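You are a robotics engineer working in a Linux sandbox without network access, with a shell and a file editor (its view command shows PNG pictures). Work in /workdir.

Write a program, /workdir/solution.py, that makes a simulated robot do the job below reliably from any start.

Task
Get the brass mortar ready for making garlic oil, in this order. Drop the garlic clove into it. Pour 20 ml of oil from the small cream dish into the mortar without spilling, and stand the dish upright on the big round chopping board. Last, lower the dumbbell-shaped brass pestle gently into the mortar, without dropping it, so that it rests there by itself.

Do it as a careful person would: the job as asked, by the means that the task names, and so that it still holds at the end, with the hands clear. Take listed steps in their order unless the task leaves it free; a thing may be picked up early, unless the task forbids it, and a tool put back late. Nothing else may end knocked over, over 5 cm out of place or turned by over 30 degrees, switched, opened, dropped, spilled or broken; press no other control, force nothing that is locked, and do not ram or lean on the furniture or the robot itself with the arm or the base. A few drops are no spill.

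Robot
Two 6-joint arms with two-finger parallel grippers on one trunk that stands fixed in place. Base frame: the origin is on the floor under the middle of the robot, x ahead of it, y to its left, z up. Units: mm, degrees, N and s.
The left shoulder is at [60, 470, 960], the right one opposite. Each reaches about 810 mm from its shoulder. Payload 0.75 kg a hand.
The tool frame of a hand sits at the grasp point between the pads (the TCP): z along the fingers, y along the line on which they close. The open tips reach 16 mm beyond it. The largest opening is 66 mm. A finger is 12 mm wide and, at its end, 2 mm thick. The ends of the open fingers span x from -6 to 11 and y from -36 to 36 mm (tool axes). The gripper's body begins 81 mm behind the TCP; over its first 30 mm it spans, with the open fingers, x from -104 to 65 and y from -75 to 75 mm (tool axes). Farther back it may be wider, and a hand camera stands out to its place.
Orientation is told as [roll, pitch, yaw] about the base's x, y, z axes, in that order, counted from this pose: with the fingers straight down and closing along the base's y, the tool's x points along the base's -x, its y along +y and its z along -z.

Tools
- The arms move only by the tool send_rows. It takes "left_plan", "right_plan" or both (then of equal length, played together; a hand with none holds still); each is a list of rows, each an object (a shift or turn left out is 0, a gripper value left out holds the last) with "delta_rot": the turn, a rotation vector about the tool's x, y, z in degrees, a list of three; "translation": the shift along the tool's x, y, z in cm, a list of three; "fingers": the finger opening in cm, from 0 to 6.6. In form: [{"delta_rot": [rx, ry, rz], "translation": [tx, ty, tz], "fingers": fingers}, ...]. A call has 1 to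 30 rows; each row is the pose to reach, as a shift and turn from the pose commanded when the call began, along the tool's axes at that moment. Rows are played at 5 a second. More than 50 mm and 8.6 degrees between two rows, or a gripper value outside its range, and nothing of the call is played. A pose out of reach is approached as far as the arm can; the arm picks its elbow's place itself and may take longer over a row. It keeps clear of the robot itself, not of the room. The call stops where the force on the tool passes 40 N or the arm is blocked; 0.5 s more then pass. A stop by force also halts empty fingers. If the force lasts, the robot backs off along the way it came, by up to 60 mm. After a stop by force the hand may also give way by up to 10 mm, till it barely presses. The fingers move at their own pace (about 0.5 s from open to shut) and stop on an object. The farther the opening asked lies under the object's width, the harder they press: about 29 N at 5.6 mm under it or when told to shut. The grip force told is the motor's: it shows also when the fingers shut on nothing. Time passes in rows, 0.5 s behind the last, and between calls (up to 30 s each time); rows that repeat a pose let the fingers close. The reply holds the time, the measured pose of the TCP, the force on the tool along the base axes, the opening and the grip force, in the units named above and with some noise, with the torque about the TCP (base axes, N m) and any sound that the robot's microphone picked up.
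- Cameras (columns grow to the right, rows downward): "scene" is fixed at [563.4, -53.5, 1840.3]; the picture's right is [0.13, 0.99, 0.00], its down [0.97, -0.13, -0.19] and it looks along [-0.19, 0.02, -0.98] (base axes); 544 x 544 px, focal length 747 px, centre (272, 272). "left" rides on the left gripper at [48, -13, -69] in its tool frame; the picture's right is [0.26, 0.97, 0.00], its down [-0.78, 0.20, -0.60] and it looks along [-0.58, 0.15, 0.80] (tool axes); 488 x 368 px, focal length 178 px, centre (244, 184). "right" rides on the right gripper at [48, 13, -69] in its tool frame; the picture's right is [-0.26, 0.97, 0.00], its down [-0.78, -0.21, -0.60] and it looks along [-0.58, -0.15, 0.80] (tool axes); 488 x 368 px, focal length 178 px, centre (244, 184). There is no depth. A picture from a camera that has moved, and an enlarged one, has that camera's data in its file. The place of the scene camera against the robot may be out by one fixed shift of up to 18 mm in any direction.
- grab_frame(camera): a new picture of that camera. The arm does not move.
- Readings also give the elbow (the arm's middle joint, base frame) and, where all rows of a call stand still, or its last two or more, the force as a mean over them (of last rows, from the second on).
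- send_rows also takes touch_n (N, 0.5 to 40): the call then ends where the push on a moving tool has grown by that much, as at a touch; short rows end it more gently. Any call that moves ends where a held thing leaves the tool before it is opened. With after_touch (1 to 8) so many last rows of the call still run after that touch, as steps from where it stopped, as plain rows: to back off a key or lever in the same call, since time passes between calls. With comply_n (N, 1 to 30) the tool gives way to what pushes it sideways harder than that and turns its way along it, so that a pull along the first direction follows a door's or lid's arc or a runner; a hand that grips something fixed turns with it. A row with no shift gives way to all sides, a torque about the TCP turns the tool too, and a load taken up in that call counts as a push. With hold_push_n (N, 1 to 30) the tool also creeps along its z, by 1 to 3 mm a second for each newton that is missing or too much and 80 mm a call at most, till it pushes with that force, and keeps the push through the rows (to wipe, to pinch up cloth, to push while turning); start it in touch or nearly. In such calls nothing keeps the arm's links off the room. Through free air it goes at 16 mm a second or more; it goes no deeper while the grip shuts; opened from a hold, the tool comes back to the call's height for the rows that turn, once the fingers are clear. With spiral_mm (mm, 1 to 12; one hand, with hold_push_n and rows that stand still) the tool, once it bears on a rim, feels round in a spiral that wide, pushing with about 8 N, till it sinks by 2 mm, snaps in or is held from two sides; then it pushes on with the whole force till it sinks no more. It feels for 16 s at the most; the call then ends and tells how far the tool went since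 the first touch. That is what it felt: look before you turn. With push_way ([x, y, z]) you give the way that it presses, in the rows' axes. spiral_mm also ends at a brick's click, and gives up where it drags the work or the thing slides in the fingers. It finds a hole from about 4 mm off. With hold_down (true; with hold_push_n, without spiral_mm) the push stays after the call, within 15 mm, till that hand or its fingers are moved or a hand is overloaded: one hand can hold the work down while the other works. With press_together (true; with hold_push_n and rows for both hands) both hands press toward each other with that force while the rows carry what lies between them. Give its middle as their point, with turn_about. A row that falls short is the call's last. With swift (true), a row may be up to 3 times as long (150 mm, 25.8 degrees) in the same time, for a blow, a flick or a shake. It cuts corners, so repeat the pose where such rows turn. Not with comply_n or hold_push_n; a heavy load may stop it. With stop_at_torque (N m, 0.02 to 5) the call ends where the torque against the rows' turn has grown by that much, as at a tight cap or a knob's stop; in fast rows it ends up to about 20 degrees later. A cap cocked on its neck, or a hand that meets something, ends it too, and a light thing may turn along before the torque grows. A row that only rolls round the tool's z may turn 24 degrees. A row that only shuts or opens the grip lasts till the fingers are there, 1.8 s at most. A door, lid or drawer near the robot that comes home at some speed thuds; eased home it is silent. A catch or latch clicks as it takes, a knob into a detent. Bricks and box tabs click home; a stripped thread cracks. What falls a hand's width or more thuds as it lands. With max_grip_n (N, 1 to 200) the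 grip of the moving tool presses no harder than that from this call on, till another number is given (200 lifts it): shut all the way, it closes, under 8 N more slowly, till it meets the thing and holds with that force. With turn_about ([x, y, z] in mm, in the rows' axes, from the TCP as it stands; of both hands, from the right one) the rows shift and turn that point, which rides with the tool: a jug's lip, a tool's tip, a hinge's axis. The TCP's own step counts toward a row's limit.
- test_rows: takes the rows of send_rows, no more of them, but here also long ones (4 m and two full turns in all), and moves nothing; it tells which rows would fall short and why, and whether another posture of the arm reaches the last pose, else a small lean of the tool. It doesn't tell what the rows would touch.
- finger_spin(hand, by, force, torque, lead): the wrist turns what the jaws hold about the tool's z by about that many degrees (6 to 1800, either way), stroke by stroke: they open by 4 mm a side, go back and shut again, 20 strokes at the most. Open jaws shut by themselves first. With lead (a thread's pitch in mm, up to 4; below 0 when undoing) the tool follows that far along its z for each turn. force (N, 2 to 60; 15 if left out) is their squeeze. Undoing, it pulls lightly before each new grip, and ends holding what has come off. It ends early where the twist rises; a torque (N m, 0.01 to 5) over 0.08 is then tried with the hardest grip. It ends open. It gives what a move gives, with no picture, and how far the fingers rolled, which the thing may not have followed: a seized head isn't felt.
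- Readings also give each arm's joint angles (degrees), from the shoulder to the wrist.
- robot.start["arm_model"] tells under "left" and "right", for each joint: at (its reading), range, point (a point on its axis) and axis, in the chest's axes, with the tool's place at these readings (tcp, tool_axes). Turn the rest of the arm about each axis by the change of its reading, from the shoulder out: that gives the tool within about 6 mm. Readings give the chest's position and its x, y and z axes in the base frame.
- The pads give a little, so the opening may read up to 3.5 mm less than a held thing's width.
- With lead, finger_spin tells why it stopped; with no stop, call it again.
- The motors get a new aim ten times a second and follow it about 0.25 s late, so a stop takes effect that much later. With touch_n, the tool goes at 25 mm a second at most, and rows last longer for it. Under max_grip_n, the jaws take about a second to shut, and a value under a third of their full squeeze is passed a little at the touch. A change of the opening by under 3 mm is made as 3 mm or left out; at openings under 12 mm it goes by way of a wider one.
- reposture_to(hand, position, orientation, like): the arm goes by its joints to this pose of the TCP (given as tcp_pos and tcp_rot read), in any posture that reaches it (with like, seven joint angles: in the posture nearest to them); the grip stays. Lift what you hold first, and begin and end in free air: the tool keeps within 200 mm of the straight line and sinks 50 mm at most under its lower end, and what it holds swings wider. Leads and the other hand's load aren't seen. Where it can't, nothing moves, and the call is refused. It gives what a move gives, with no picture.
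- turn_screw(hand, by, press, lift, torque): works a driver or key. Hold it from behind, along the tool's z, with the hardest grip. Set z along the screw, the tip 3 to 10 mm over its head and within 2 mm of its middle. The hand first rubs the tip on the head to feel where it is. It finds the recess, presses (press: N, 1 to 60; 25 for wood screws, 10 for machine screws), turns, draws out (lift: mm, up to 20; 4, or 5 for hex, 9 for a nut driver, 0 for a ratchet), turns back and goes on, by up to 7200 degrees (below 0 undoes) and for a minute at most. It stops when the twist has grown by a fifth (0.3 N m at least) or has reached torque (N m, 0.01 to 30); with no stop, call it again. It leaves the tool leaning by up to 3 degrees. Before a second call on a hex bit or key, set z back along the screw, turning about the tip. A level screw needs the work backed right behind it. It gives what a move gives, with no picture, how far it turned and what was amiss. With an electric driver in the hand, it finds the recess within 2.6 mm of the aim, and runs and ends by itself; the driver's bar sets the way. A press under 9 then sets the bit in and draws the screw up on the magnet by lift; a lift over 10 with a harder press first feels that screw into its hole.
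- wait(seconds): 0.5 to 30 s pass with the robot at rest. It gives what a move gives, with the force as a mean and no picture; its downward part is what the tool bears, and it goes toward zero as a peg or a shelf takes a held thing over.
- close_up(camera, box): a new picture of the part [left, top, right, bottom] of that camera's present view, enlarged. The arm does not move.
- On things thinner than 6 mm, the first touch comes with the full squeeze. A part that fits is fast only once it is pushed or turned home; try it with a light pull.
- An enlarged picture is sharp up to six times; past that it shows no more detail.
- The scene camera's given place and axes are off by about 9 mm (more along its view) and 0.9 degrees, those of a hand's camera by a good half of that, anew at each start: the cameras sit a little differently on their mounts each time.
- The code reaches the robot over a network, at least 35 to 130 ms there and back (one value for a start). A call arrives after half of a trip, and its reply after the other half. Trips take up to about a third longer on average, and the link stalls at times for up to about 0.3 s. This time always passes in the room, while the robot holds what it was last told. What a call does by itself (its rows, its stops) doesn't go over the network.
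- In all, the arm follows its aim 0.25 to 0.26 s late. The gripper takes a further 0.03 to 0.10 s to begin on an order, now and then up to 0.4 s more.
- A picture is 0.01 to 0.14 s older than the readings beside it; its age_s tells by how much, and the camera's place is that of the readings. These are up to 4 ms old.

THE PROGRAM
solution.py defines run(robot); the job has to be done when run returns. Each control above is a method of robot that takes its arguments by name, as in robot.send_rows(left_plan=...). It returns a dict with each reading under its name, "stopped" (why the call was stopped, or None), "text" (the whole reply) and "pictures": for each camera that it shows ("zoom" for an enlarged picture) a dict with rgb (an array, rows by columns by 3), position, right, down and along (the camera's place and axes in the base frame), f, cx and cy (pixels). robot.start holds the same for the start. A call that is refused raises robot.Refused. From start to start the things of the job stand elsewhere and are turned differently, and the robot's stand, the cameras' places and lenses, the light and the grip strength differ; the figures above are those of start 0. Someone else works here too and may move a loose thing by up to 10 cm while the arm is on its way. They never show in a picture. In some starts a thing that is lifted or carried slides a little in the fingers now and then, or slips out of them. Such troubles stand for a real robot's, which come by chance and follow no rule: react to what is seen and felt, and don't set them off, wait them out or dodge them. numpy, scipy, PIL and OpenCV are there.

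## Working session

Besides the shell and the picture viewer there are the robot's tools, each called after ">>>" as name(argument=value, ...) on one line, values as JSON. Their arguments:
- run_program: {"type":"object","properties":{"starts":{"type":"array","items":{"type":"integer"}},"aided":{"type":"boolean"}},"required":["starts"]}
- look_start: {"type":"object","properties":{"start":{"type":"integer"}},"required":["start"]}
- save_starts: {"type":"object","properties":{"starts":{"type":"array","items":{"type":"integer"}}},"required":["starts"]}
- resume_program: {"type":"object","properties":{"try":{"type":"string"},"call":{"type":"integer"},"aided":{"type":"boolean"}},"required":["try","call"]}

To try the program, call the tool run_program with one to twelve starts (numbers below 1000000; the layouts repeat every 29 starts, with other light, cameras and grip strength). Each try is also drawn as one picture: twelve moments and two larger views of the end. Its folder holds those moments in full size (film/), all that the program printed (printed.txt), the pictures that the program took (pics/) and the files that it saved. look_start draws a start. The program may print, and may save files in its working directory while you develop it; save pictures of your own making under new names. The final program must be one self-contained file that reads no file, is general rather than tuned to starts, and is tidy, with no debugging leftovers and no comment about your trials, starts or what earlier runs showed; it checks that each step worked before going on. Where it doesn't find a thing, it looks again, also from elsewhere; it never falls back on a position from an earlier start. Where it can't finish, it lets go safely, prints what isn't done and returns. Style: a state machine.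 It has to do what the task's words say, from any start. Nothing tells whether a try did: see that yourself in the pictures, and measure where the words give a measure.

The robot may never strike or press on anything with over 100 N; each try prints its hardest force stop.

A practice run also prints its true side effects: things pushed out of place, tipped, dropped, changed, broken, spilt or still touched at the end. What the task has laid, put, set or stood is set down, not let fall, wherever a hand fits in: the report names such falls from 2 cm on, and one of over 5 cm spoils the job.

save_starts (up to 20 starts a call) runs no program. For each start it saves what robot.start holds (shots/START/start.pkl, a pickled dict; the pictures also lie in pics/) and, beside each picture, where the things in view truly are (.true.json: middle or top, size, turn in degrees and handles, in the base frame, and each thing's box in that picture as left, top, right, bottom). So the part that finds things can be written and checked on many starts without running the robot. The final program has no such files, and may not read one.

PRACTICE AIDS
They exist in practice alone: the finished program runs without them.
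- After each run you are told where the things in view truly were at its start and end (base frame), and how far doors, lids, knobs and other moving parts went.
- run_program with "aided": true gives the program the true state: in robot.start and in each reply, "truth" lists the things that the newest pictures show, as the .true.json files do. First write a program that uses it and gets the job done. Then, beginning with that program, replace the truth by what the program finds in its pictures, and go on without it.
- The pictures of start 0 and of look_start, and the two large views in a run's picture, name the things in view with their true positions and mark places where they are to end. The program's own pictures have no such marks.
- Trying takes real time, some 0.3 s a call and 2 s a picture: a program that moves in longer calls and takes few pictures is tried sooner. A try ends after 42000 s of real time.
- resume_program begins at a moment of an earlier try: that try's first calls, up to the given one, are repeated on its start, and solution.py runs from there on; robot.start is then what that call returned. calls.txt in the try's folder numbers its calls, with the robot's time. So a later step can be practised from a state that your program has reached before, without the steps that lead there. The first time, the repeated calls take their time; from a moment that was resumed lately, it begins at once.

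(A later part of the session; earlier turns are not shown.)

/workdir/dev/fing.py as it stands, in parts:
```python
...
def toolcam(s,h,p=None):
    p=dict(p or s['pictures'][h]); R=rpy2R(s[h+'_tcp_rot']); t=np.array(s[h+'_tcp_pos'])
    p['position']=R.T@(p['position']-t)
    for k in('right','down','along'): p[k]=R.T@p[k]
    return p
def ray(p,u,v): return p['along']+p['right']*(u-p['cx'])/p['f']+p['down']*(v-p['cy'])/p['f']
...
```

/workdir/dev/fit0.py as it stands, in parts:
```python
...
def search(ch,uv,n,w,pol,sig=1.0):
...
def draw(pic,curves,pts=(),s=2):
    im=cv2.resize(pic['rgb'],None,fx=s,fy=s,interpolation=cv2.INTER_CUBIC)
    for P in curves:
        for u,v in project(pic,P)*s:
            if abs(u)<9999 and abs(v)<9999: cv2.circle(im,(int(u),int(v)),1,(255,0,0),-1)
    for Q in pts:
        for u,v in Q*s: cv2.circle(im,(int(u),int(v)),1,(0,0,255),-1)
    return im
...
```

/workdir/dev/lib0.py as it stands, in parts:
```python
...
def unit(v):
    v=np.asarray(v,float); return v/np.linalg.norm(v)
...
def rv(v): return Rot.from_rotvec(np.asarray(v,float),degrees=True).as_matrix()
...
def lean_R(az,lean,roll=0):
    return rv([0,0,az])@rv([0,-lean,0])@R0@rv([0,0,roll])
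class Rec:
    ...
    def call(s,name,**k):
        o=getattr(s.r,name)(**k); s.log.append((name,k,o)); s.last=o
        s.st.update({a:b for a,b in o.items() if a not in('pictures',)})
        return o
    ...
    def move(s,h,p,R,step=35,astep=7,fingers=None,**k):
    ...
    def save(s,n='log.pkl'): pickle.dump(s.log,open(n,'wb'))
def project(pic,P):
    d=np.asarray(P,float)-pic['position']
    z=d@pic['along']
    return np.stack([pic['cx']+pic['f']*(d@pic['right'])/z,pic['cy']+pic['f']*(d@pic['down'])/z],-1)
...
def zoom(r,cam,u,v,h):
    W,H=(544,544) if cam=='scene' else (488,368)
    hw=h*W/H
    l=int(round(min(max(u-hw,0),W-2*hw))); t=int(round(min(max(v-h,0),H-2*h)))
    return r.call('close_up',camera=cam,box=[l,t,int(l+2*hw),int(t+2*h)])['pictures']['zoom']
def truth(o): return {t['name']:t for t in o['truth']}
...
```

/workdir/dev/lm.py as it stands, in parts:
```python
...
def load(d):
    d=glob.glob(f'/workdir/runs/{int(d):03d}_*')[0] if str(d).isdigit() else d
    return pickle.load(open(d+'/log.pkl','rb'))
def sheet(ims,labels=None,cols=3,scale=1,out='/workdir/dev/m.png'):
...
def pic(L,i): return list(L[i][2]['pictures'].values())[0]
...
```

View /workdir/dev/m.png

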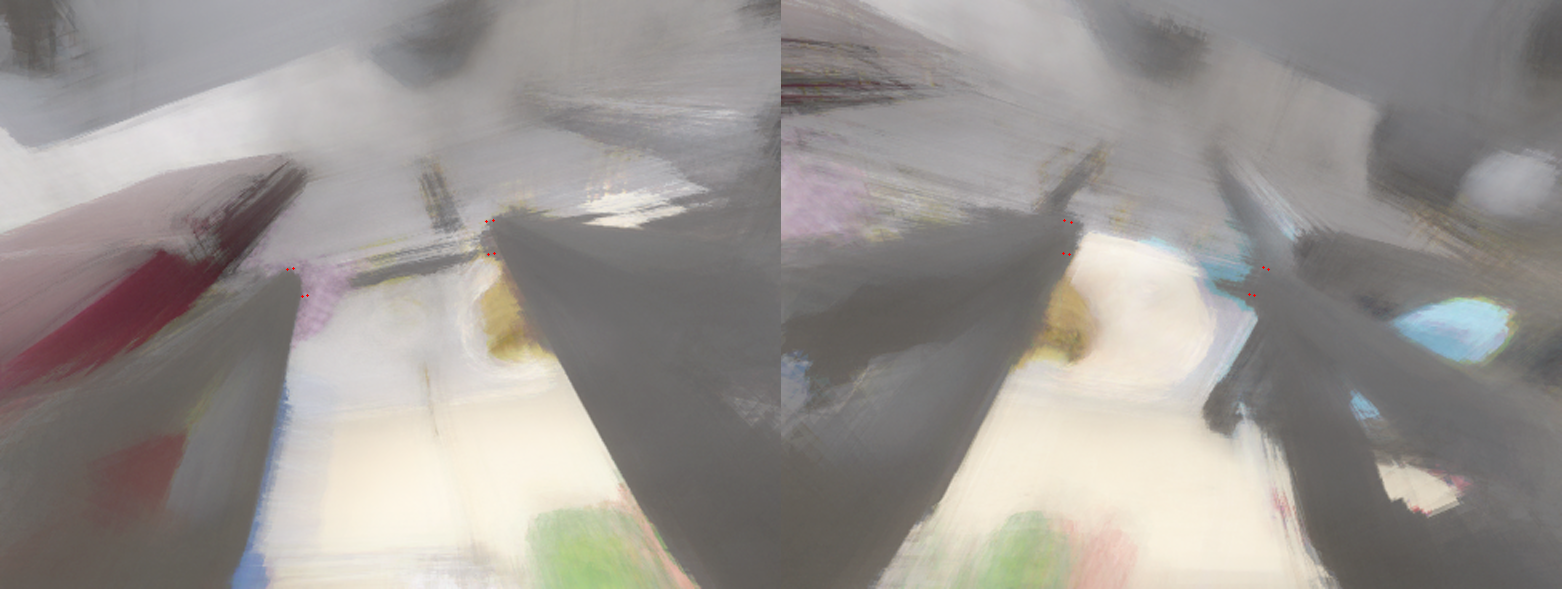

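```bash
cd /workdir/dev; python3 lm.py 4 2 1.5 4 5; cat > fing2.py <<'E'
from fing import *
L=load(4)
p2=toolcam(L[0][2],'right',pic(L,2)); p3=toolcam(L[0][2],'right',pic(L,3))
print(p2['f'],p3['f'])
obs=[(p2,(241.5,130),(1,-1)),(p2,(294,217),(-1,-1)),(p3,(160,127),(1,1)),(p3,(163,243),(-1,1))]
def res(x):
    return np.concatenate([project(p,np.array([s[0]*x[3],s[1]*33,16])-x[:3])-uv for p,uv,s in obs])
s=least_squares(res,[0,0,0,6.]); print(s.x.round(2),s.fun.round(1))
for p,pts,y in((p2,[(241,130),(294,217),(278,368),(190,327)],-33),(p3,[(160,127),(163,243),(233,368),(488,266),(274,312)],33)):
    o=p['position']+s.x[:3]
    for u,v in pts:
        d=ray(p,u,v); print((u,v),(o+d*(y-o[1])/d[1]).round(1))
# closed view of start 0
L=load(3); i=[i for i,l in enumerate(L) if l[0]=='grab_frame'][2]
print(i, L[i][2]['right_opening'] if 'right_opening' in L[i][2] else L[i][2].keys())
E
python3 fing2.py
```

```text
1054.8 1054.8
[-6.59 -1.16  7.21  4.96] [-0.4 -5.8 -1.5 -2.2  0.   4.7  1.7  2.4]
(241, 130) [  4.7 -33.   15.5]
(294, 217) [ -5.2 -33.   16. ]
(278, 368) [-10.6 -33.    1.9]
(190, 327) [ -0.1 -33.   -4.2]
(160, 127) [ 5.4 33.  16. ]
(163, 243) [-5.  33.  16.5]
(233, 368) [-6.6 33.   0.5]
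(488, 266) [ 16.7  33.  -26.1]
(274, 312) [ 2.4 33.  -6.4]
13 dict_keys(['stopped', 'text', 'taken', 'truth', 'pictures'])
```

View /workdir/dev/m.png

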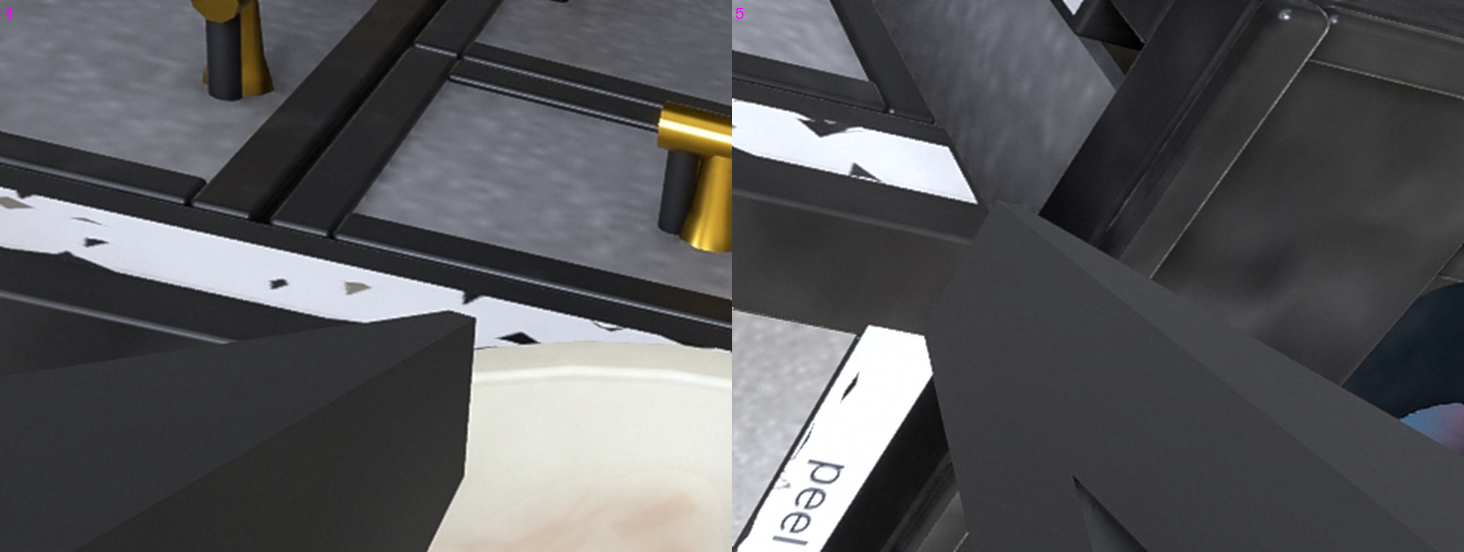

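```bash
cd /workdir; cat dev/lib0.py > solution.py; cat >> solution.py <<'E'
def run(robot):
    r=Rec(robot)
    try:
        T=truth(robot.start)
        sc=robot.start['pictures']['scene']
        d=np.array(T['oil dish']['centre']); m=np.array(T['brass mortar']['centre']); pe=np.array(T['pestle']['centre']); cl=np.array(T['garlic clove']['centre'])
        for n,h in((d,60),(m,75),(pe,80),(cl,50)):
            u,v=project(sc,n); zoom(r,'scene',u,v,h)
        az=math.degrees(math.atan2(pe[1]+470,pe[0]-60))
        e=np.array([math.cos(math.radians(az)),math.sin(math.radians(az)),0])
        r.move('right',pe-e*130+[0,0,100],lean_R(az,45))
        azl=math.degrees(math.atan2(cl[1]-470,cl[0]-60))
        r.move('left',cl+[-30,30,130],lean_R(azl,15))
        for h in('right','left'):
            for op in(66,30,0):
                r.call('send_rows',**{h+'_plan':[{'fingers':op/10}]*3})
                r.call('grab_frame',camera=h)
                zoom(r,h,244,165,80)
            r.call('send_rows',**{h+'_plan':[{'fingers':6.6}]})
        r.move('left',[330,250,1100],lean_R(-40,15))
        r.move('right',pe-e*90+[0,0,50],lean_R(az,45)); r.call('grab_frame',camera='right'); zoom(r,'right',244,110,110)
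        r.move('right',pe-e*130+[0,0,120],lean_R(az,45))
        az=math.degrees(math.atan2(m[1]+470,m[0]-60))
        e=np.array([math.cos(math.radians(az)),math.sin(math.radians(az)),0])
        for b,z in((130,120),(130,60),(60,130)):
            r.move('right',m-e*b+[0,0,z],lean_R(az,38)); p=r.call('grab_frame',camera='right')['pictures']['right']; u,v=project(p,m); zoom(r,'right',u,v,80)
    finally:
        r.save()
E
```

```text
(no output)
```

>>> run_program(starts=[1,3,5,7,13,4], aided=true)

```text
start 1: the program ran to its end; ended at 28 s after 40 calls; force stops 0; side effects: none; picture: runs/005_start1/film.png
truly, at the start (base frame, mm): garlic clove middle [483.0, 115.0, 874.0], turned -88.0 degrees; brass mortar middle [545.0, -5.0, 905.0], turned -90.0 degrees; oil dish middle [606.0, -257.0, 867.0], turned 73.0 degrees; chopping board middle [585.0, 85.0, 858.0], turned -90.0 degrees; pestle middle [655.0, -150.0, 934.0], turned -90.0 degrees; dish rag middle [479.0, -346.0, 868.0], its own corners [[519.0, -279.0, 854.0], [484.0, -366.0, 853.0], [414.0, -398.0, 826.0], [410.0, -254.0, 844.0]], 32% lying open
truly, at the end (base frame, mm): garlic clove middle [483.0, 115.0, 874.0], turned -88.0 degrees; brass mortar middle [545.0, -5.0, 905.0], turned -90.0 degrees; oil dish middle [606.0, -257.0, 867.0], turned 73.0 degrees; chopping board middle [585.0, 85.0, 858.0], turned -90.0 degrees; pestle middle [655.0, -150.0, 934.0], turned -90.0 degrees; dish rag middle [479.0, -346.0, 868.0], its own corners [[519.0, -279.0, 854.0], [484.0, -366.0, 853.0], [414.0, -398.0, 826.0], [410.0, -254.0, 844.0]], 32% lying open; carrier bag middle [846.0, 30.0, 1236.0], turned -90.0 degrees; cabinet drawer middle [549.0, 133.0, 688.0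], slid to 0.0 (shut 0.0, open 260.0); chilli squeeze bottle middle [505.0, -448.0, 955.0], turned -90.0 degrees; water jug middle [695.0, -422.0, 1015.0], turned -90.0 degrees; carrier bag middle [856.0, 103.0, 1229.0], turned -77.0 degrees; sink scraper middle [628.0, 396.0, 859.0], turned -88.0 degrees
truly, parts that move: cabinet drawer slides from 0 (shut) to 260 (open) mm: 0 at the start, 0 to 0 on the way, 0 at the end
move right [ 540.5 -211.6 1034. ] err [-3.  -1.1  7.7] [ 0.5 -0.1  0.3] F [1.5, 2.0, 7.4] T [-0.17, 0.27, 0.02] q [28.1, 9.3, 0.0, 93.0, 1.1, 32.4, -1.0] op 65.9 0.0 None t 3.3
move left [ 453.  145. 1004.] err [0.7 0.6 6.1] [-0.6 -0.3  0. ] F [3.3, -3.1, 6.9] T [0.26, 0.2, 0.0] q [39.3, 19.7, 0.0, 74.1, 0.5, 70.6, -0.7] op 65.9 0.1 None t 5.3
move left [ 330  250 1100] err [ 3.2 -3.6 -3.9] [0.  0.4 0.1] F [11.7, -7.3, 6.4] T [-0.26, -0.15, -0.03] q [39.1, -10.6, 0.0, 96.1, 0.4, 79.9, -0.8] op 65.9 0.0 None t 20.5
move right [ 575.7 -192.6  984. ] err [ 0.4 -1.7 -3.1] [-0.   0.8 -0.2] F [-14.3, -8.6, -0.3] T [-0.13, 0.37, 0.0] q [28.0, 20.7, 0.0, 88.0, 0.5, 27.1, -0.3] op 65.6 0.0 None t 21.6
move right [ 540.5 -211.6 1054. ] err [  7.2   4.7 -16.3] [-0.1  0.7 -0.4] F [16.8, 9.0, -0.7] T [0.23, -0.29, -0.02] q [28.4, 12.0, 0.0, 89.6, -0.3, 34.1, 0.7] op 65.6 0.1 None t 23.2
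move right [ 451.2  -95.  1025. ] err [-4.6 -3.2  7.6] [-0.1 -1.1 -0.1] F [-8.3, -8.7, -6.8] T [0.24, -0.34, -0.02] q [44.2, 11.2, 0.0, 89.3, -1.5, 41.0, 1.0] op 65.6 0.0 None t 24.9
move right [451.2 -95.  965. ] err [-1.2  4.6 14.8] [ 0.7 -0.6  0.4] F [0.3, 2.0, 7.2] T [-0.29, 0.24, -0.01] q [44.2, 15.1, 0.0, 94.2, 0.1, 31.9, -0.1] op 65.6 0.0 None t 26.3
move right [ 501.7  -46.5 1035. ] err [-4.  -2.5 -8.3] [-0.2 -0.   0.2] F [-15.5, -15.0, -5.7] T [0.25, -0.16, 0.01] q [43.9, 26.1, 0.0, 67.5, -0.2, 48.6, -0.1] op 65.6 0.0 None t 27.9

start 3: the program ran to its end; ended at 25 s after 40 calls; force stops 0; side effects: none; picture: runs/005_start3/film.png
truly, at the start (base frame, mm): garlic clove middle [483.0, 115.0, 874.0], turned -88.0 degrees; brass mortar middle [545.0, -5.0, 905.0], turned -90.0 degrees; oil dish middle [594.0, -273.0, 867.0], turned 174.0 degrees; chopping board middle [585.0, 85.0, 858.0], turned -90.0 degrees; pestle middle [655.0, -150.0, 934.0], turned -90.0 degrees; dish rag middle [479.0, -346.0, 868.0], its own corners [[519.0, -279.0, 854.0], [484.0, -366.0, 853.0], [414.0, -398.0, 826.0], [410.0, -254.0, 844.0]], 32% lying open
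truly, at the end (base frame, mm): garlic clove middle [483.0, 115.0, 874.0], turned -88.0 degrees; brass mortar middle [545.0, -5.0, 905.0], turned -90.0 degrees; oil dish middle [594.0, -273.0, 867.0], turned 174.0 degrees; chopping board middle [585.0, 85.0, 858.0], turned -90.0 degrees; pestle middle [655.0, -150.0, 934.0], turned -90.0 degrees; dish rag middle [479.0, -346.0, 868.0], its own corners [[519.0, -279.0, 854.0], [484.0, -366.0, 853.0], [414.0, -398.0, 826.0], [410.0, -254.0, 844.0]], 32% lying open; carrier bag middle [846.0, 30.0, 1236.0], turned -90.0 degrees; cabinet drawer middle [549.0, 133.0, 688.0], slid to 0.0 (shut 0.0, open 260.0); chilli squeeze bottle middle [505.0, -448.0, 955.0], turned -90.0 degrees; carrier bag middle [856.0, 103.0, 1229.0], turned -77.0 degrees; sink scraper middle [628.0, 396.0, 859.0], turned -88.0 degrees; water jug middle [695.0, -422.0, 1015.0], turned -90.0 degrees
truly, parts that move: cabinet drawer slides from 0 (shut) to 260 (open) mm: 0 at the start, 0 to 0 on the way, 0 at the end
move right [ 540.5 -211.6 1034. ] err [-1.1 -1.1  3.9] [ 0.8  0.1 -0.1] F [0.7, 1.8, 7.1] T [-0.24, 0.27, 0.02] q [28.0, 9.8, 0.0, 93.1, 1.2, 31.8, -0.8] op 66.0 0.0 None t 3.0
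move left [ 453.  145. 1004.] err [-3.8  1.   5.9] [-0.4  0.   0.3] F [-0.3, -1.3, 5.0] T [0.31, 0.28, -0.01] q [39.7, 19.2, 0.0, 74.9, 0.3, 70.8, -0.1] op 66.0 0.1 None t 5.0
move left [ 330  250 1100] err [ 6.  -3.9 -5.9] [0.2 0.6 0.1] F [9.8, -9.6, 5.4] T [-0.18, -0.39, 0.06] q [38.8, -10.0, 0.0, 95.8, 0.5, 79.9, -1.1] op 66.0 0.0 None t 18.7
move right [ 575.7 -192.6  984. ] err [-3.  -1.  -0.3] [-0.5  0.9 -0.1] F [-13.8, -8.9, -1.8] T [-0.13, 0.31, -0.01] q [28.4, 20.1, 0.0, 88.1, -0.2, 27.8, 0.3] op 66.0 0.0 None t 19.6
move right [ 540.5 -211.6 1054. ] err [  6.7   4.9 -12.8] [-0.7  0.7  0.1] F [16.3, 9.5, 2.2] T [0.08, -0.24, -0.01] q [28.5, 11.9, 0.0, 89.0, -0.4, 35.0, 0.1] op 66.0 0.0 None t 20.9
move right [ 451.2  -95.  1025. ] err [-4.5 -5.7  2.5] [-0.1 -0.9 -0.1] F [-6.5, -6.9, -7.3] T [0.16, -0.26, -0.01] q [44.0, 11.0, 0.0, 90.4, -1.1, 40.0, 0.5] op 66.0 0.0 None t 22.5
move right [451.2 -95.  965. ] err [ 1.2  3.4 16. ] [ 0.9 -1.2  0. ] F [1.8, 0.8, 6.1] T [-0.22, 0.14, 0.01] q [44.1, 15.0, 0.0, 94.3, -0.8, 31.3, 0.7] op 66.0 0.1 None t 23.6
move right [ 501.7  -46.5 1035. ] err [ 0.3  0.1 -9.9] [-0.5  0.8  0.1] F [-15.9, -13.8, -5.2] T [0.09, -0.19, -0.02] q [43.7, 27.7, 0.0, 64.9, 0.3, 50.3, -0.2] op 66.0 0.1 None t 24.9

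start 5: the program ran to its end; ended at 25 s after 40 calls; force stops 0; side effects: none; picture: runs/005_start5/film.png
truly, at the start (base frame, mm): garlic clove middle [483.0, 115.0, 874.0], turned -88.0 degrees; brass mortar middle [545.0, -5.0, 905.0], turned -90.0 degrees; oil dish middle [622.0, -245.0, 867.0], turned 177.0 degrees; chopping board middle [585.0, 85.0, 858.0], turned -90.0 degrees; pestle middle [655.0, -150.0, 934.0], turned -90.0 degrees; dish rag middle [479.0, -346.0, 868.0], its own corners [[519.0, -279.0, 854.0], [484.0, -366.0, 853.0], [414.0, -398.0, 826.0], [410.0, -254.0, 844.0]], 32% lying open; chilli squeeze bottle middle [505.0, -448.0, 955.0], turned -90.0 degrees
truly, at the end (base frame, mm): garlic clove middle [483.0, 115.0, 874.0], turned -88.0 degrees; brass mortar middle [545.0, -5.0, 905.0], turned -90.0 degrees; oil dish middle [622.0, -245.0, 867.0], turned 177.0 degrees; chopping board middle [585.0, 85.0, 858.0], turned -90.0 degrees; pestle middle [655.0, -150.0, 934.0], turned -90.0 degrees; dish rag middle [479.0, -346.0, 868.0], its own corners [[519.0, -279.0, 854.0], [484.0, -366.0, 853.0], [414.0, -398.0, 826.0], [410.0, -254.0, 844.0]], 32% lying open; carrier bag middle [846.0, 30.0, 1236.0], turned -90.0 degrees; cabinet drawer middle [549.0, 133.0, 688.0], slid to 0.0 (shut 0.0, open 260.0); chilli squeeze bottle middle [505.0, -448.0, 955.0], turned -90.0 degrees; water jug middle [695.0, -422.0, 1015.0], turned -90.0 degrees; carrier bag middle [856.0, 103.0, 1229.0], turned -77.0 degrees; sink scraper middle [628.0, 396.0, 859.0], turned -88.0 degrees
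truly, parts that move: cabinet drawer slides from 0 (shut) to 260 (open) mm: 0 at the start, 0 to 0 on the way, 0 at the end
move right [ 540.5 -211.6 1034. ] err [-1.1  0.8  6.9] [ 0.4  0.1 -0. ] F [1.0, 3.0, 6.5] T [-0.22, 0.27, -0.02] q [28.3, 9.9, 0.0, 92.2, 0.3, 32.8, 0.0] op 66.1 0.2 None t 2.8
move left [ 453.  145. 1004.] err [-0.3 -0.8  8.1] [-0.5 -0.5  0.1] F [3.1, -3.0, 7.5] T [0.28, 0.2, 0.02] q [39.6, 19.6, 0.0, 73.9, 0.2, 70.8, -0.4] op 66.1 0.0 None t 4.9
move left [ 330  250 1100] err [ 4.3 -3.3 -6.4] [0.  0.4 0. ] F [10.2, -9.8, 6.7] T [-0.17, -0.38, 0.07] q [38.9, -10.5, 0.0, 96.5, 0.5, 79.3, -1.1] op 65.9 0.1 None t 18.5
move right [ 575.7 -192.6  984. ] err [-4.1 -2.9 -2.3] [-0.2  0.6 -0.1] F [-12.7, -7.8, -1.2] T [-0.12, 0.29, 0.0] q [28.2, 19.7, 0.0, 89.3, -0.1, 26.7, 0.1] op 65.7 0.0 None t 19.5
move right [ 540.5 -211.6 1054. ] err [  7.5   4.1 -14. ] [-0.5  0.5 -0. ] F [16.6, 7.7, 0.6] T [0.17, -0.18, 0.0] q [28.3, 12.0, 0.0, 89.2, -0.3, 34.6, 0.2] op 65.7 0.1 None t 21.0
move right [ 451.2  -95.  1025. ] err [-2.8 -4.2  5.8] [-0.  -0.4  0.1] F [-7.1, -6.7, -5.8] T [0.11, -0.22, -0.02] q [43.8, 11.5, 0.0, 88.9, -0.4, 41.3, 0.0] op 65.7 0.1 None t 22.6
move right [451.2 -95.  965. ] err [ 0.6  3.4 13.3] [ 0.6 -1.1  0.2] F [2.8, 0.6, 6.0] T [-0.12, 0.26, 0.02] q [44.2, 15.1, 0.0, 94.5, -0.9, 31.2, 0.7] op 65.7 0.1 None t 23.8
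move right [ 501.7  -46.5 1035. ] err [-3.3 -1.5 -6.9] [-0.3  0.3  0.2] F [-15.8, -13.4, -4.7] T [0.05, -0.18, 0.0] q [43.9, 26.5, 0.0, 66.5, 0.1, 49.4, -0.1] op 65.7 0.0 None t 25.2

start 7: the program ran to its end; ended at 27 s after 40 calls; force stops 0; side effects: none; picture: runs/005_start7/film.png
truly, at the start (base frame, mm): garlic clove middle [483.0, 115.0, 874.0], turned -88.0 degrees; brass mortar middle [545.0, -5.0, 905.0], turned -90.0 degrees; oil dish middle [550.0, -169.0, 867.0], turned -179.0 degrees; chopping board middle [585.0, 85.0, 858.0], turned -90.0 degrees; pestle middle [655.0, -150.0, 934.0], turned -90.0 degrees; dish rag middle [479.0, -346.0, 868.0], its own corners [[519.0, -279.0, 854.0], [484.0, -366.0, 853.0], [414.0, -398.0, 826.0], [410.0, -254.0, 844.0]], 32% lying open
truly, at the end (base frame, mm): garlic clove middle [483.0, 115.0, 874.0], turned -88.0 degrees; brass mortar middle [545.0, -5.0, 905.0], turned -90.0 degrees; oil dish middle [550.0, -169.0, 867.0], turned -179.0 degrees; chopping board middle [585.0, 85.0, 858.0], turned -90.0 degrees; pestle middle [655.0, -150.0, 934.0], turned -90.0 degrees; dish rag middle [479.0, -346.0, 868.0], its own corners [[519.0, -279.0, 854.0], [484.0, -366.0, 853.0], [414.0, -398.0, 826.0], [410.0, -254.0, 844.0]], 32% lying open; carrier bag middle [846.0, 30.0, 1236.0], turned -90.0 degrees; cabinet drawer middle [549.0, 133.0, 688.0], slid to 0.0 (shut 0.0, open 260.0); chilli squeeze bottle middle [505.0, -448.0, 955.0], turned -90.0 degrees; carrier bag middle [856.0, 103.0, 1229.0], turned -77.0 degrees; sink scraper middle [628.0, 396.0, 859.0], turned -88.0 degrees; water jug middle [695.0, -422.0, 1015.0], turned -90.0 degrees
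truly, parts that move: cabinet drawer slides from 0 (shut) to 260 (open) mm: 0 at the start, 0 to 0 on the way, 0 at the end
move right [ 540.5 -211.6 1034. ] err [-4.7  1.2  7.7] [ 0.8  0.1 -0.1] F [0.9, 1.4, 6.7] T [-0.21, 0.27, 0.05] q [28.5, 9.2, 0.0, 93.1, 0.4, 32.3, 0.3] op 66.0 0.2 None t 2.9
move left [ 453.  145. 1004.] err [-2.1 -2.8  6.7] [-0.6  0.1  0.3] F [1.1, -1.3, 6.5] T [0.28, 0.22, 0.01] q [39.8, 19.8, 0.0, 73.7, 0.4, 71.2, 0.1] op 66.0 0.1 None t 5.0
move left [ 330  250 1100] err [ 5.5 -3.4 -6.6] [ 0.3  0.8 -0.1] F [8.7, -9.2, 4.6] T [-0.34, -0.25, -0.01] q [38.7, -9.9, 0.0, 95.8, 0.6, 80.0, -1.4] op 66.0 0.1 None t 20.2
move right [ 575.7 -192.6  984. ] err [-2.9 -3.1 -3.5] [-0.6  0.9 -0. ] F [-14.4, -8.1, -0.6] T [-0.14, 0.36, -0.04] q [28.1, 20.1, 0.0, 88.7, 0.1, 27.3, -0.4] op 66.0 0.0 None t 21.2
move right [ 540.5 -211.6 1054. ] err [  8.8   2.1 -15. ] [-0.5  0.5  0. ] F [12.7, 8.1, -1.9] T [0.11, -0.36, 0.01] q [28.0, 12.0, 0.0, 89.3, 0.1, 34.4, -0.5] op 66.0 0.2 None t 22.7
move right [ 451.2  -95.  1025. ] err [-5.1 -3.6  9.3] [ 0.1 -1.  -0.2] F [-7.2, -7.7, -7.0] T [0.33, -0.22, 0.04] q [44.2, 11.0, 0.0, 89.2, -1.3, 41.1, 1.1] op 66.0 0.0 None t 24.4
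move right [451.2 -95.  965. ] err [-0.7  5.2 12.6] [ 0.6 -0.8  0.4] F [1.7, 1.9, 5.3] T [-0.27, 0.23, 0.02] q [44.2, 15.3, 0.0, 94.2, -0.1, 31.5, 0.0] op 66.0 0.0 None t 25.6
move right [ 501.7  -46.5 1035. ] err [-0.2 -2.  -7.7] [-0.   0.3 -0.1] F [-15.1, -13.8, -5.8] T [0.19, -0.24, -0.06] q [43.6, 26.8, 0.0, 66.3, 0.3, 49.2, -0.2] op 66.0 0.1 None t 27.1

start 13: the program ran to its end; ended at 28 s after 40 calls; force stops 0; side effects: none; picture: runs/005_start13/film.png
truly, at the start (base frame, mm): garlic clove middle [483.0, 65.0, 874.0], turned -88.0 degrees; brass mortar middle [545.0, -55.0, 905.0], turned -90.0 degrees; oil dish middle [501.0, -227.0, 867.0], turned 83.0 degrees; chopping board middle [585.0, 35.0, 858.0], turned -90.0 degrees; pestle middle [655.0, -200.0, 934.0], turned -90.0 degrees; sink tap knob middle [723.0, 465.0, 1172.0], turned to 0.0 degrees (shut 0.0, open 120.0); dish rag middle [479.0, -396.0, 868.0], its own corners [[519.0, -329.0, 854.0], [484.0, -416.0, 853.0], [414.0, -448.0, 826.0], [410.0, -304.0, 844.0]], 32% lying open; sink colander middle [575.0, 622.0, 818.0], turned -90.0 degrees
truly, at the end (base frame, mm): garlic clove middle [483.0, 65.0, 874.0], turned -88.0 degrees; brass mortar middle [545.0, -55.0, 905.0], turned -90.0 degrees; oil dish middle [501.0, -227.0, 867.0], turned 83.0 degrees; chopping board middle [585.0, 35.0, 858.0], turned -90.0 degrees; pestle middle [655.0, -200.0, 934.0], turned -90.0 degrees; dish rag middle [479.0, -396.0, 868.0], its own corners [[519.0, -329.0, 854.0], [484.0, -416.0, 853.0], [414.0, -448.0, 826.0], [410.0, -304.0, 844.0]], 32% lying open; carrier bag middle [846.0, -20.0, 1236.0], turned -90.0 degrees; cabinet drawer middle [549.0, 83.0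, 688.0], slid to 0.0 (shut 0.0, open 260.0); sink scraper middle [628.0, 346.0, 859.0], turned -88.0 degrees; chilli squeeze bottle middle [505.0, -498.0, 955.0], turned -90.0 degrees; carrier bag middle [856.0, 53.0, 1229.0], turned -77.0 degrees; water jug middle [695.0, -472.0, 1015.0], turned -90.0 degrees
truly, parts that move: sink tap knob turns from 0 (shut) to 120 (open) degrees: 0 at the start, 0 to 0 on the way, 0 at the end; cabinet drawer slides from 0 (shut) to 260 (open) mm: 0 at the start, 0 to 0 on the way, 0 at the end
move right [ 536.6 -253.7 1034. ] err [-0.  -0.9  1. ] [0.6 0.  0.1] F [-0.5, 0.7, 6.0] T [-0.21, 0.29, -0.01] q [24.1, 6.1, 0.0, 98.7, 1.4, 30.1, -1.2] op 65.9 0.0 None t 3.2
move left [ 453.   95. 1004.] err [-0.3  4.7 -5.9] [1.  0.4 0.4] F [-15.7, 15.8, -5.0] T [0.34, 0.24, -0.01] q [43.5, 27.5, 0.0, 63.7, -0.5, 74.8, 0.1] op 65.9 0.0 None t 6.4
move left [ 330  250 1100] err [ 3.5 -5.1 -3.5] [ 0.3 -0.1 -0.3] F [10.0, -9.7, 6.5] T [-0.16, -0.28, 0.05] q [39.5, -10.5, 0.0, 96.0, -0.1, 79.7, -0.9] op 65.9 0.1 None t 20.9
move right [ 573.  -237.2  984. ] err [-5.5 -1.4  2.1] [-0.2  0.9 -0.3] F [-12.3, -5.8, -0.6] T [-0.13, 0.34, -0.02] q [24.6, 15.4, 0.0, 94.8, -0.4, 25.7, 0.8] op 65.9 0.1 None t 21.9
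move right [ 536.6 -253.7 1054. ] err [  6.3   4.5 -13.5] [-0.2  1.1  0.1] F [8.4, 4.2, -3.6] T [0.1, -0.31, -0.04] q [24.5, 7.8, 0.0, 94.7, 0.3, 33.6, -0.1] op 65.9 0.1 None t 23.3
move right [ 446.2 -139.5 1025. ] err [-0.2 -1.7  1.7] [-0.1 -1.  -0.3] F [5.1, 3.6, -1.4] T [0.2, -0.29, 0.01] q [40.8, 6.0, 0.0, 97.5, -1.4, 37.9, 0.9] op 65.9 0.1 None t 24.9
move right [ 446.2 -139.5  965. ] err [-1.4  2.  13.6] [ 0.7 -1.   0.1] F [0.9, 2.6, 5.6] T [-0.28, 0.21, 0.01] q [40.9, 8.8, 0.0, 103.5, -0.6, 28.5, 0.6] op 65.9 0.0 None t 26.2
move right [ 499.4  -94.  1035. ] err [-2.  -1.4 -4.5] [-0.4  0.3  0.1] F [-12.9, -10.6, -4.8] T [0.11, -0.23, -0.02] q [40.6, 19.5, 0.0, 77.0, 0.0, 46.1, -0.1] op 65.9 0.1 None t 27.6

start 4: the program ran to its end; ended at 25 s after 40 calls; force stops 0; side effects: none; picture: runs/005_start4/film.png
truly, at the start (base frame, mm): garlic clove middle [433.0, 65.0, 874.0], turned -88.0 degrees; brass mortar middle [495.0, -55.0, 905.0], turned -90.0 degrees; oil dish middle [433.0, -213.0, 867.0], turned -10.0 degrees; chopping board middle [535.0, 35.0, 858.0], turned -90.0 degrees; pestle middle [605.0, -200.0, 934.0], turned -90.0 degrees; dish rag middle [429.0, -396.0, 868.0], its own corners [[469.0, -329.0, 854.0], [434.0, -416.0, 853.0], [364.0, -448.0, 826.0], [360.0, -304.0, 844.0]], 32% lying open; chilli squeeze bottle middle [455.0, -498.0, 955.0], turned -90.0 degrees
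truly, at the end (base frame, mm): garlic clove middle [433.0, 65.0, 874.0], turned -88.0 degrees; brass mortar middle [495.0, -55.0, 905.0], turned -90.0 degrees; oil dish middle [433.0, -213.0, 867.0], turned -10.0 degrees; chopping board middle [535.0, 35.0, 858.0], turned -90.0 degrees; pestle middle [605.0, -200.0, 934.0], turned -90.0 degrees; dish rag middle [429.0, -396.0, 868.0], its own corners [[469.0, -329.0, 854.0], [434.0, -416.0, 853.0], [364.0, -448.0, 826.0], [360.0, -304.0, 844.0]], 32% lying open; carrier bag middle [796.0, -20.0, 1236.0], turned -90.0 degrees; sink scraper middle [578.0, 346.0, 859.0], turned -88.0 degrees; cabinet drawer middle [499.0, 83.0, 688.0], slid to 0.0 (shut 0.0, open 260.0); chilli squeeze bottle middle [455.0, -498.0, 955.0], turned -90.0 degrees; sink tap knob middle [673.0, 465.0, 1172.0], turned to 0.0 degrees (shut 0.0, open 120.0); carrier bag middle [806.0, 53.0, 1229.0], turned -77.0 degrees; water jug middle [645.0, -472.0, 1015.0], turned -90.0 degrees
truly, parts that move: cabinet drawer slides from 0 (shut) to 260 (open) mm: 0 at the start, 0 to 0 on the way, 0 at the end; sink tap knob turns from 0 (shut) to 120 (open) degrees: 0 at the start, 0 to 0 on the way, 0 at the end
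move right [ 488.5 -257.7 1034. ] err [0.8 0.5 1.2] [0.2 0.7 0. ] F [7.6, 4.7, 4.8] T [-0.22, 0.21, 0.04] q [26.2, -1.6, 0.0, 107.8, 1.0, 29.4, -0.7] op 65.9 0.1 None t 2.5
move left [ 403.   95. 1004.] err [-3.5 -0.7  3.8] [0.  0.1 0.1] F [4.2, -4.8, 5.3] T [0.28, 0.13, 0.0] q [47.9, 19.4, 0.0, 74.9, -0.1, 70.8, 0.7] op 65.9 0.0 None t 4.7
move left [ 330  250 1100] err [ 5.2 -3.  -3.7] [-0.2  0.2 -0.1] F [8.0, -8.2, 5.5] T [-0.13, -0.27, 0.05] q [38.7, -10.6, 0.0, 96.1, 0.6, 79.5, -1.4] op 65.5 0.0 None t 17.9
move right [ 524.4 -240.   984. ] err [-5.7 -3.9  1.9] [ 0.3  0.2 -0.2] F [-13.8, -7.7, -1.5] T [-0.07, 0.38, 0.0] q [26.1, 7.2, 0.0, 107.1, 0.8, 20.9, -0.6] op 65.9 0.0 None t 18.9
move right [ 488.5 -257.7 1054. ] err [  5.   3. -19.] [-0.6  1.1  0.3] F [-0.1, -1.5, -10.7] T [0.22, -0.26, -0.02] q [26.4, -0.4, 0.0, 106.1, 0.2, 30.7, -0.4] op 65.9 0.1 None t 20.2
move right [ 400.9 -144.7 1025. ] err [ 0.8 -2.5 11. ] [ 0.1 -1.4 -0.2] F [-6.3, -6.9, -7.4] T [0.15, -0.34, -0.01] q [43.7, -1.4, 0.0, 104.9, -1.5, 37.4, 0.8] op 65.9 0.0 None t 21.8
move right [ 400.9 -144.7  965. ] err [ 0.7  3.  14.2] [ 0.7 -1.2  0.3] F [1.8, 2.3, 6.9] T [-0.27, 0.24, 0.0] q [44.0, 2.7, 0.0, 111.6, -0.7, 26.4, 0.5] op 65.9 0.0 None t 23.1
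move right [ 451.6  -96.4 1035. ] err [ -4.1   0.7 -10. ] [-0.3  0.8 -0.1] F [-14.3, -13.6, -5.8] T [0.26, -0.18, -0.02] q [44.0, 12.5, 0.0, 88.2, 0.0, 42.1, 0.6] op 65.9 0.1 None t 24.6
```

```bash
cd /workdir/dev; python3 lm.py /workdir/runs/005_start1; python3 lm.py /workdir/runs/005_start1 3 1 8 11 14 9 12 15 18 19 25
```

```text
[(0, 'start', ''), (1, 'close', 'scene'), (2, 'close', 'scene'), (3, 'close', 'scene'), (4, 'close', 'scene'), (8, 'grab_', 'right'), (9, 'close', 'right'), (11, 'grab_', 'right'), (12, 'close', 'right'), (14, 'grab_', 'right'), (15, 'close', 'right'), (18, 'grab_', 'left'), (19, 'close', 'left'), (21, 'grab_', 'left'), (22, 'close', 'left'), (24, 'grab_', 'left'), (25, 'close', 'left'), (29, 'grab_', 'right'), (30, 'close', 'right'), (33, 'grab_', 'right'), (34, 'close', 'right'), (36, 'grab_', 'right'), (37, 'close', 'right'), (39, 'grab_', 'right'), (40, 'close', 'right')]
```

View /workdir/dev/m.png

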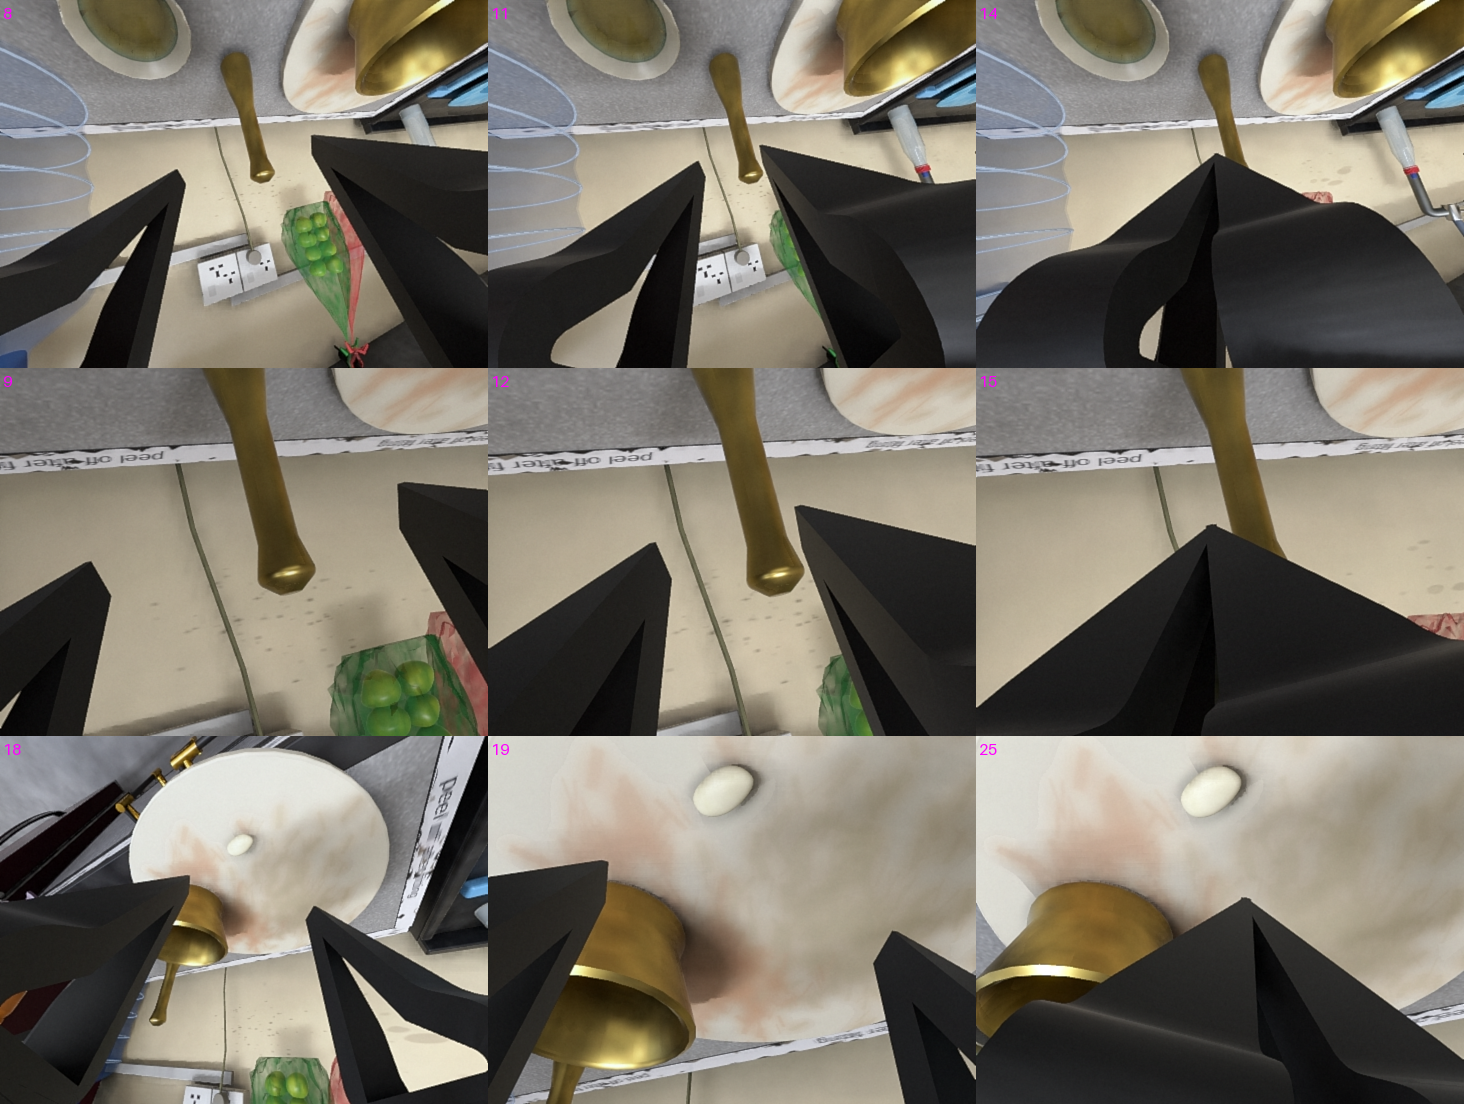

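```bash
cd /workdir/dev; cat > fing3.py <<'E'
from fing import *
data=[]
for k,st in enumerate((1,3,5,7,13,4)):
    L=load(f'/workdir/runs/005_start{st}')
    for j,(h,ids) in enumerate((('right',(9,12,15)),('left',(19,22,25)))):
        for i in ids:
            s=L[i-2][2]
            p=toolcam(s,h,pic(L,i)); 
            data.append((2*k+j,p,s[h+'_opening'],np.log(p['rgb'].astype(np.float32).mean(2)+15)*100))
def model(g,op):
    xa,t,xd,xf,yf,yi,xb=g
    P=[];T=[];O=[]
    for s in(-1,1):
        m=np.array([1,s,1.]); o=np.array([0,op/2+yi,0])
        A=np.array([-xa,0,16]);B=np.array([xb,0,16]);C=np.array([xb,t,16]);D=np.array([-xd,0,-10]);F=np.array([xf,yf,-10])
        segs=[(C,F,14)]
        if op>50: segs+=[(A,B,8),(A,D,14)]
        for a,b,n in segs:
            f=np.linspace(.12,.9,n)[:,None]
            P.append((a+(b-a)*f+o)*m); T.append(np.tile(unit(b-a)*m,(n,1))); O.append(np.tile((np.array([2,2,0])+o)*m,(n,1)))
    return np.vstack(P),np.vstack(T),np.vstack(O)
def tr(P,x): return (P-[0,0,16])@rv(x[3:]).T+[0,0,16]-x[:3]
g=np.array([5,2,7,12,12,0,5.]); X=np.zeros((12,6))
for it,w in enumerate((30,30,20,10,5,3,3)):
    obs=[]
    for k,p,op,ch in data:
        P,T,O=model(g,op); uv=project(p,tr(P,X[k])); d=project(p,tr(P+T*.1,X[k]))-uv
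        n=np.stack([d[:,1],-d[:,0]],1); n/=np.linalg.norm(n,axis=1)[:,None]
        n*=np.sign(np.sum((uv-project(p,tr(O,X[k])))*n,1))[:,None]
        q,s=search(ch,uv,n,w,1); obs.append((q,n,s>4))
    def res(z):
        g=z[:7]; X=z[7:].reshape(12,6)
        r=[np.sum((project(p,tr(model(g,op)[0],X[k]))-q)*n,1)[ok] for (k,p,op,ch),(q,n,ok) in zip(data,obs)]
        return np.concatenate(r+[(X[:,:3]/5*.3).ravel(),(X[:,3:]/.5*.3).ravel(),[(g[1]-2)*3,(g[0]-g[6])*3]])
    s=least_squares(res,np.r_[g,X.ravel()],loss='cauchy',f_scale=max(w/8,.5),max_nfev=15); g=s.x[:7]; X=s.x[7:].reshape(12,6)
    print(w,g.round(2),np.median(np.abs(s.fun)).round(2))
print(X.round(1),X.mean(0).round(1))
sheet([draw(p,[tr(model(g,op)[0],X[k])],[],1) for k,p,op,ch in data[::3]],cols=4,scale=.8)
E
python3 fing3.py
```

```text
30 [ 4.27 -2.27  9.27 12.05  7.89  0.77  7.75] 0.84
30 [ 3.17 -0.8   7.96 13.06  9.27  0.31  7.69] 0.58
20 [ 5.43 -1.21  9.93 11.17  8.79  0.45  5.46] 0.37
10 [ 5.47 -1.5   9.93 11.27  8.45  0.57  5.48] 0.33
5 [ 5.44 -1.46  9.88 11.26  8.57  0.48  5.45] 0.29
3 [ 5.42 -1.4   9.86 11.26  8.61  0.43  5.43] 0.27
3 [ 5.41 -1.36  9.85 11.28  8.61  0.42  5.42] 0.28
[[ -7.   -1.3   7.1   1.2  -0.2  -0.3]
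 [ -2.5  -3.7   1.5  -1.4   0.1  -0.2]
 [  3.2  -0.3 -14.2   1.6  -0.2   0.5]
 [-10.3   2.    1.9  -1.4   0.3  -0.2]
 [ -5.    0.8 -12.3   1.1   0.1  -0.1]
 [ -1.6  -1.3  -5.   -1.4   0.3  -0.8]
 [-13.2   0.3  12.9 -16.6   7.3  -4.9]
 [  1.9  -0.5  -7.4  -1.2  -0.7   0.1]
 [ -4.5  -4.4  -6.1   1.4   0.6   0.8]
 [ -3.   -5.9  -4.4  -2.3   0.2  -0.9]
 [ -7.8  -1.7  -3.5   1.    0.2   0.7]
 [ -5.1   3.3  -2.1  -0.6  -0.   -0.1]] [-4.6 -1.1 -2.6 -1.5  0.7 -0.5]
```

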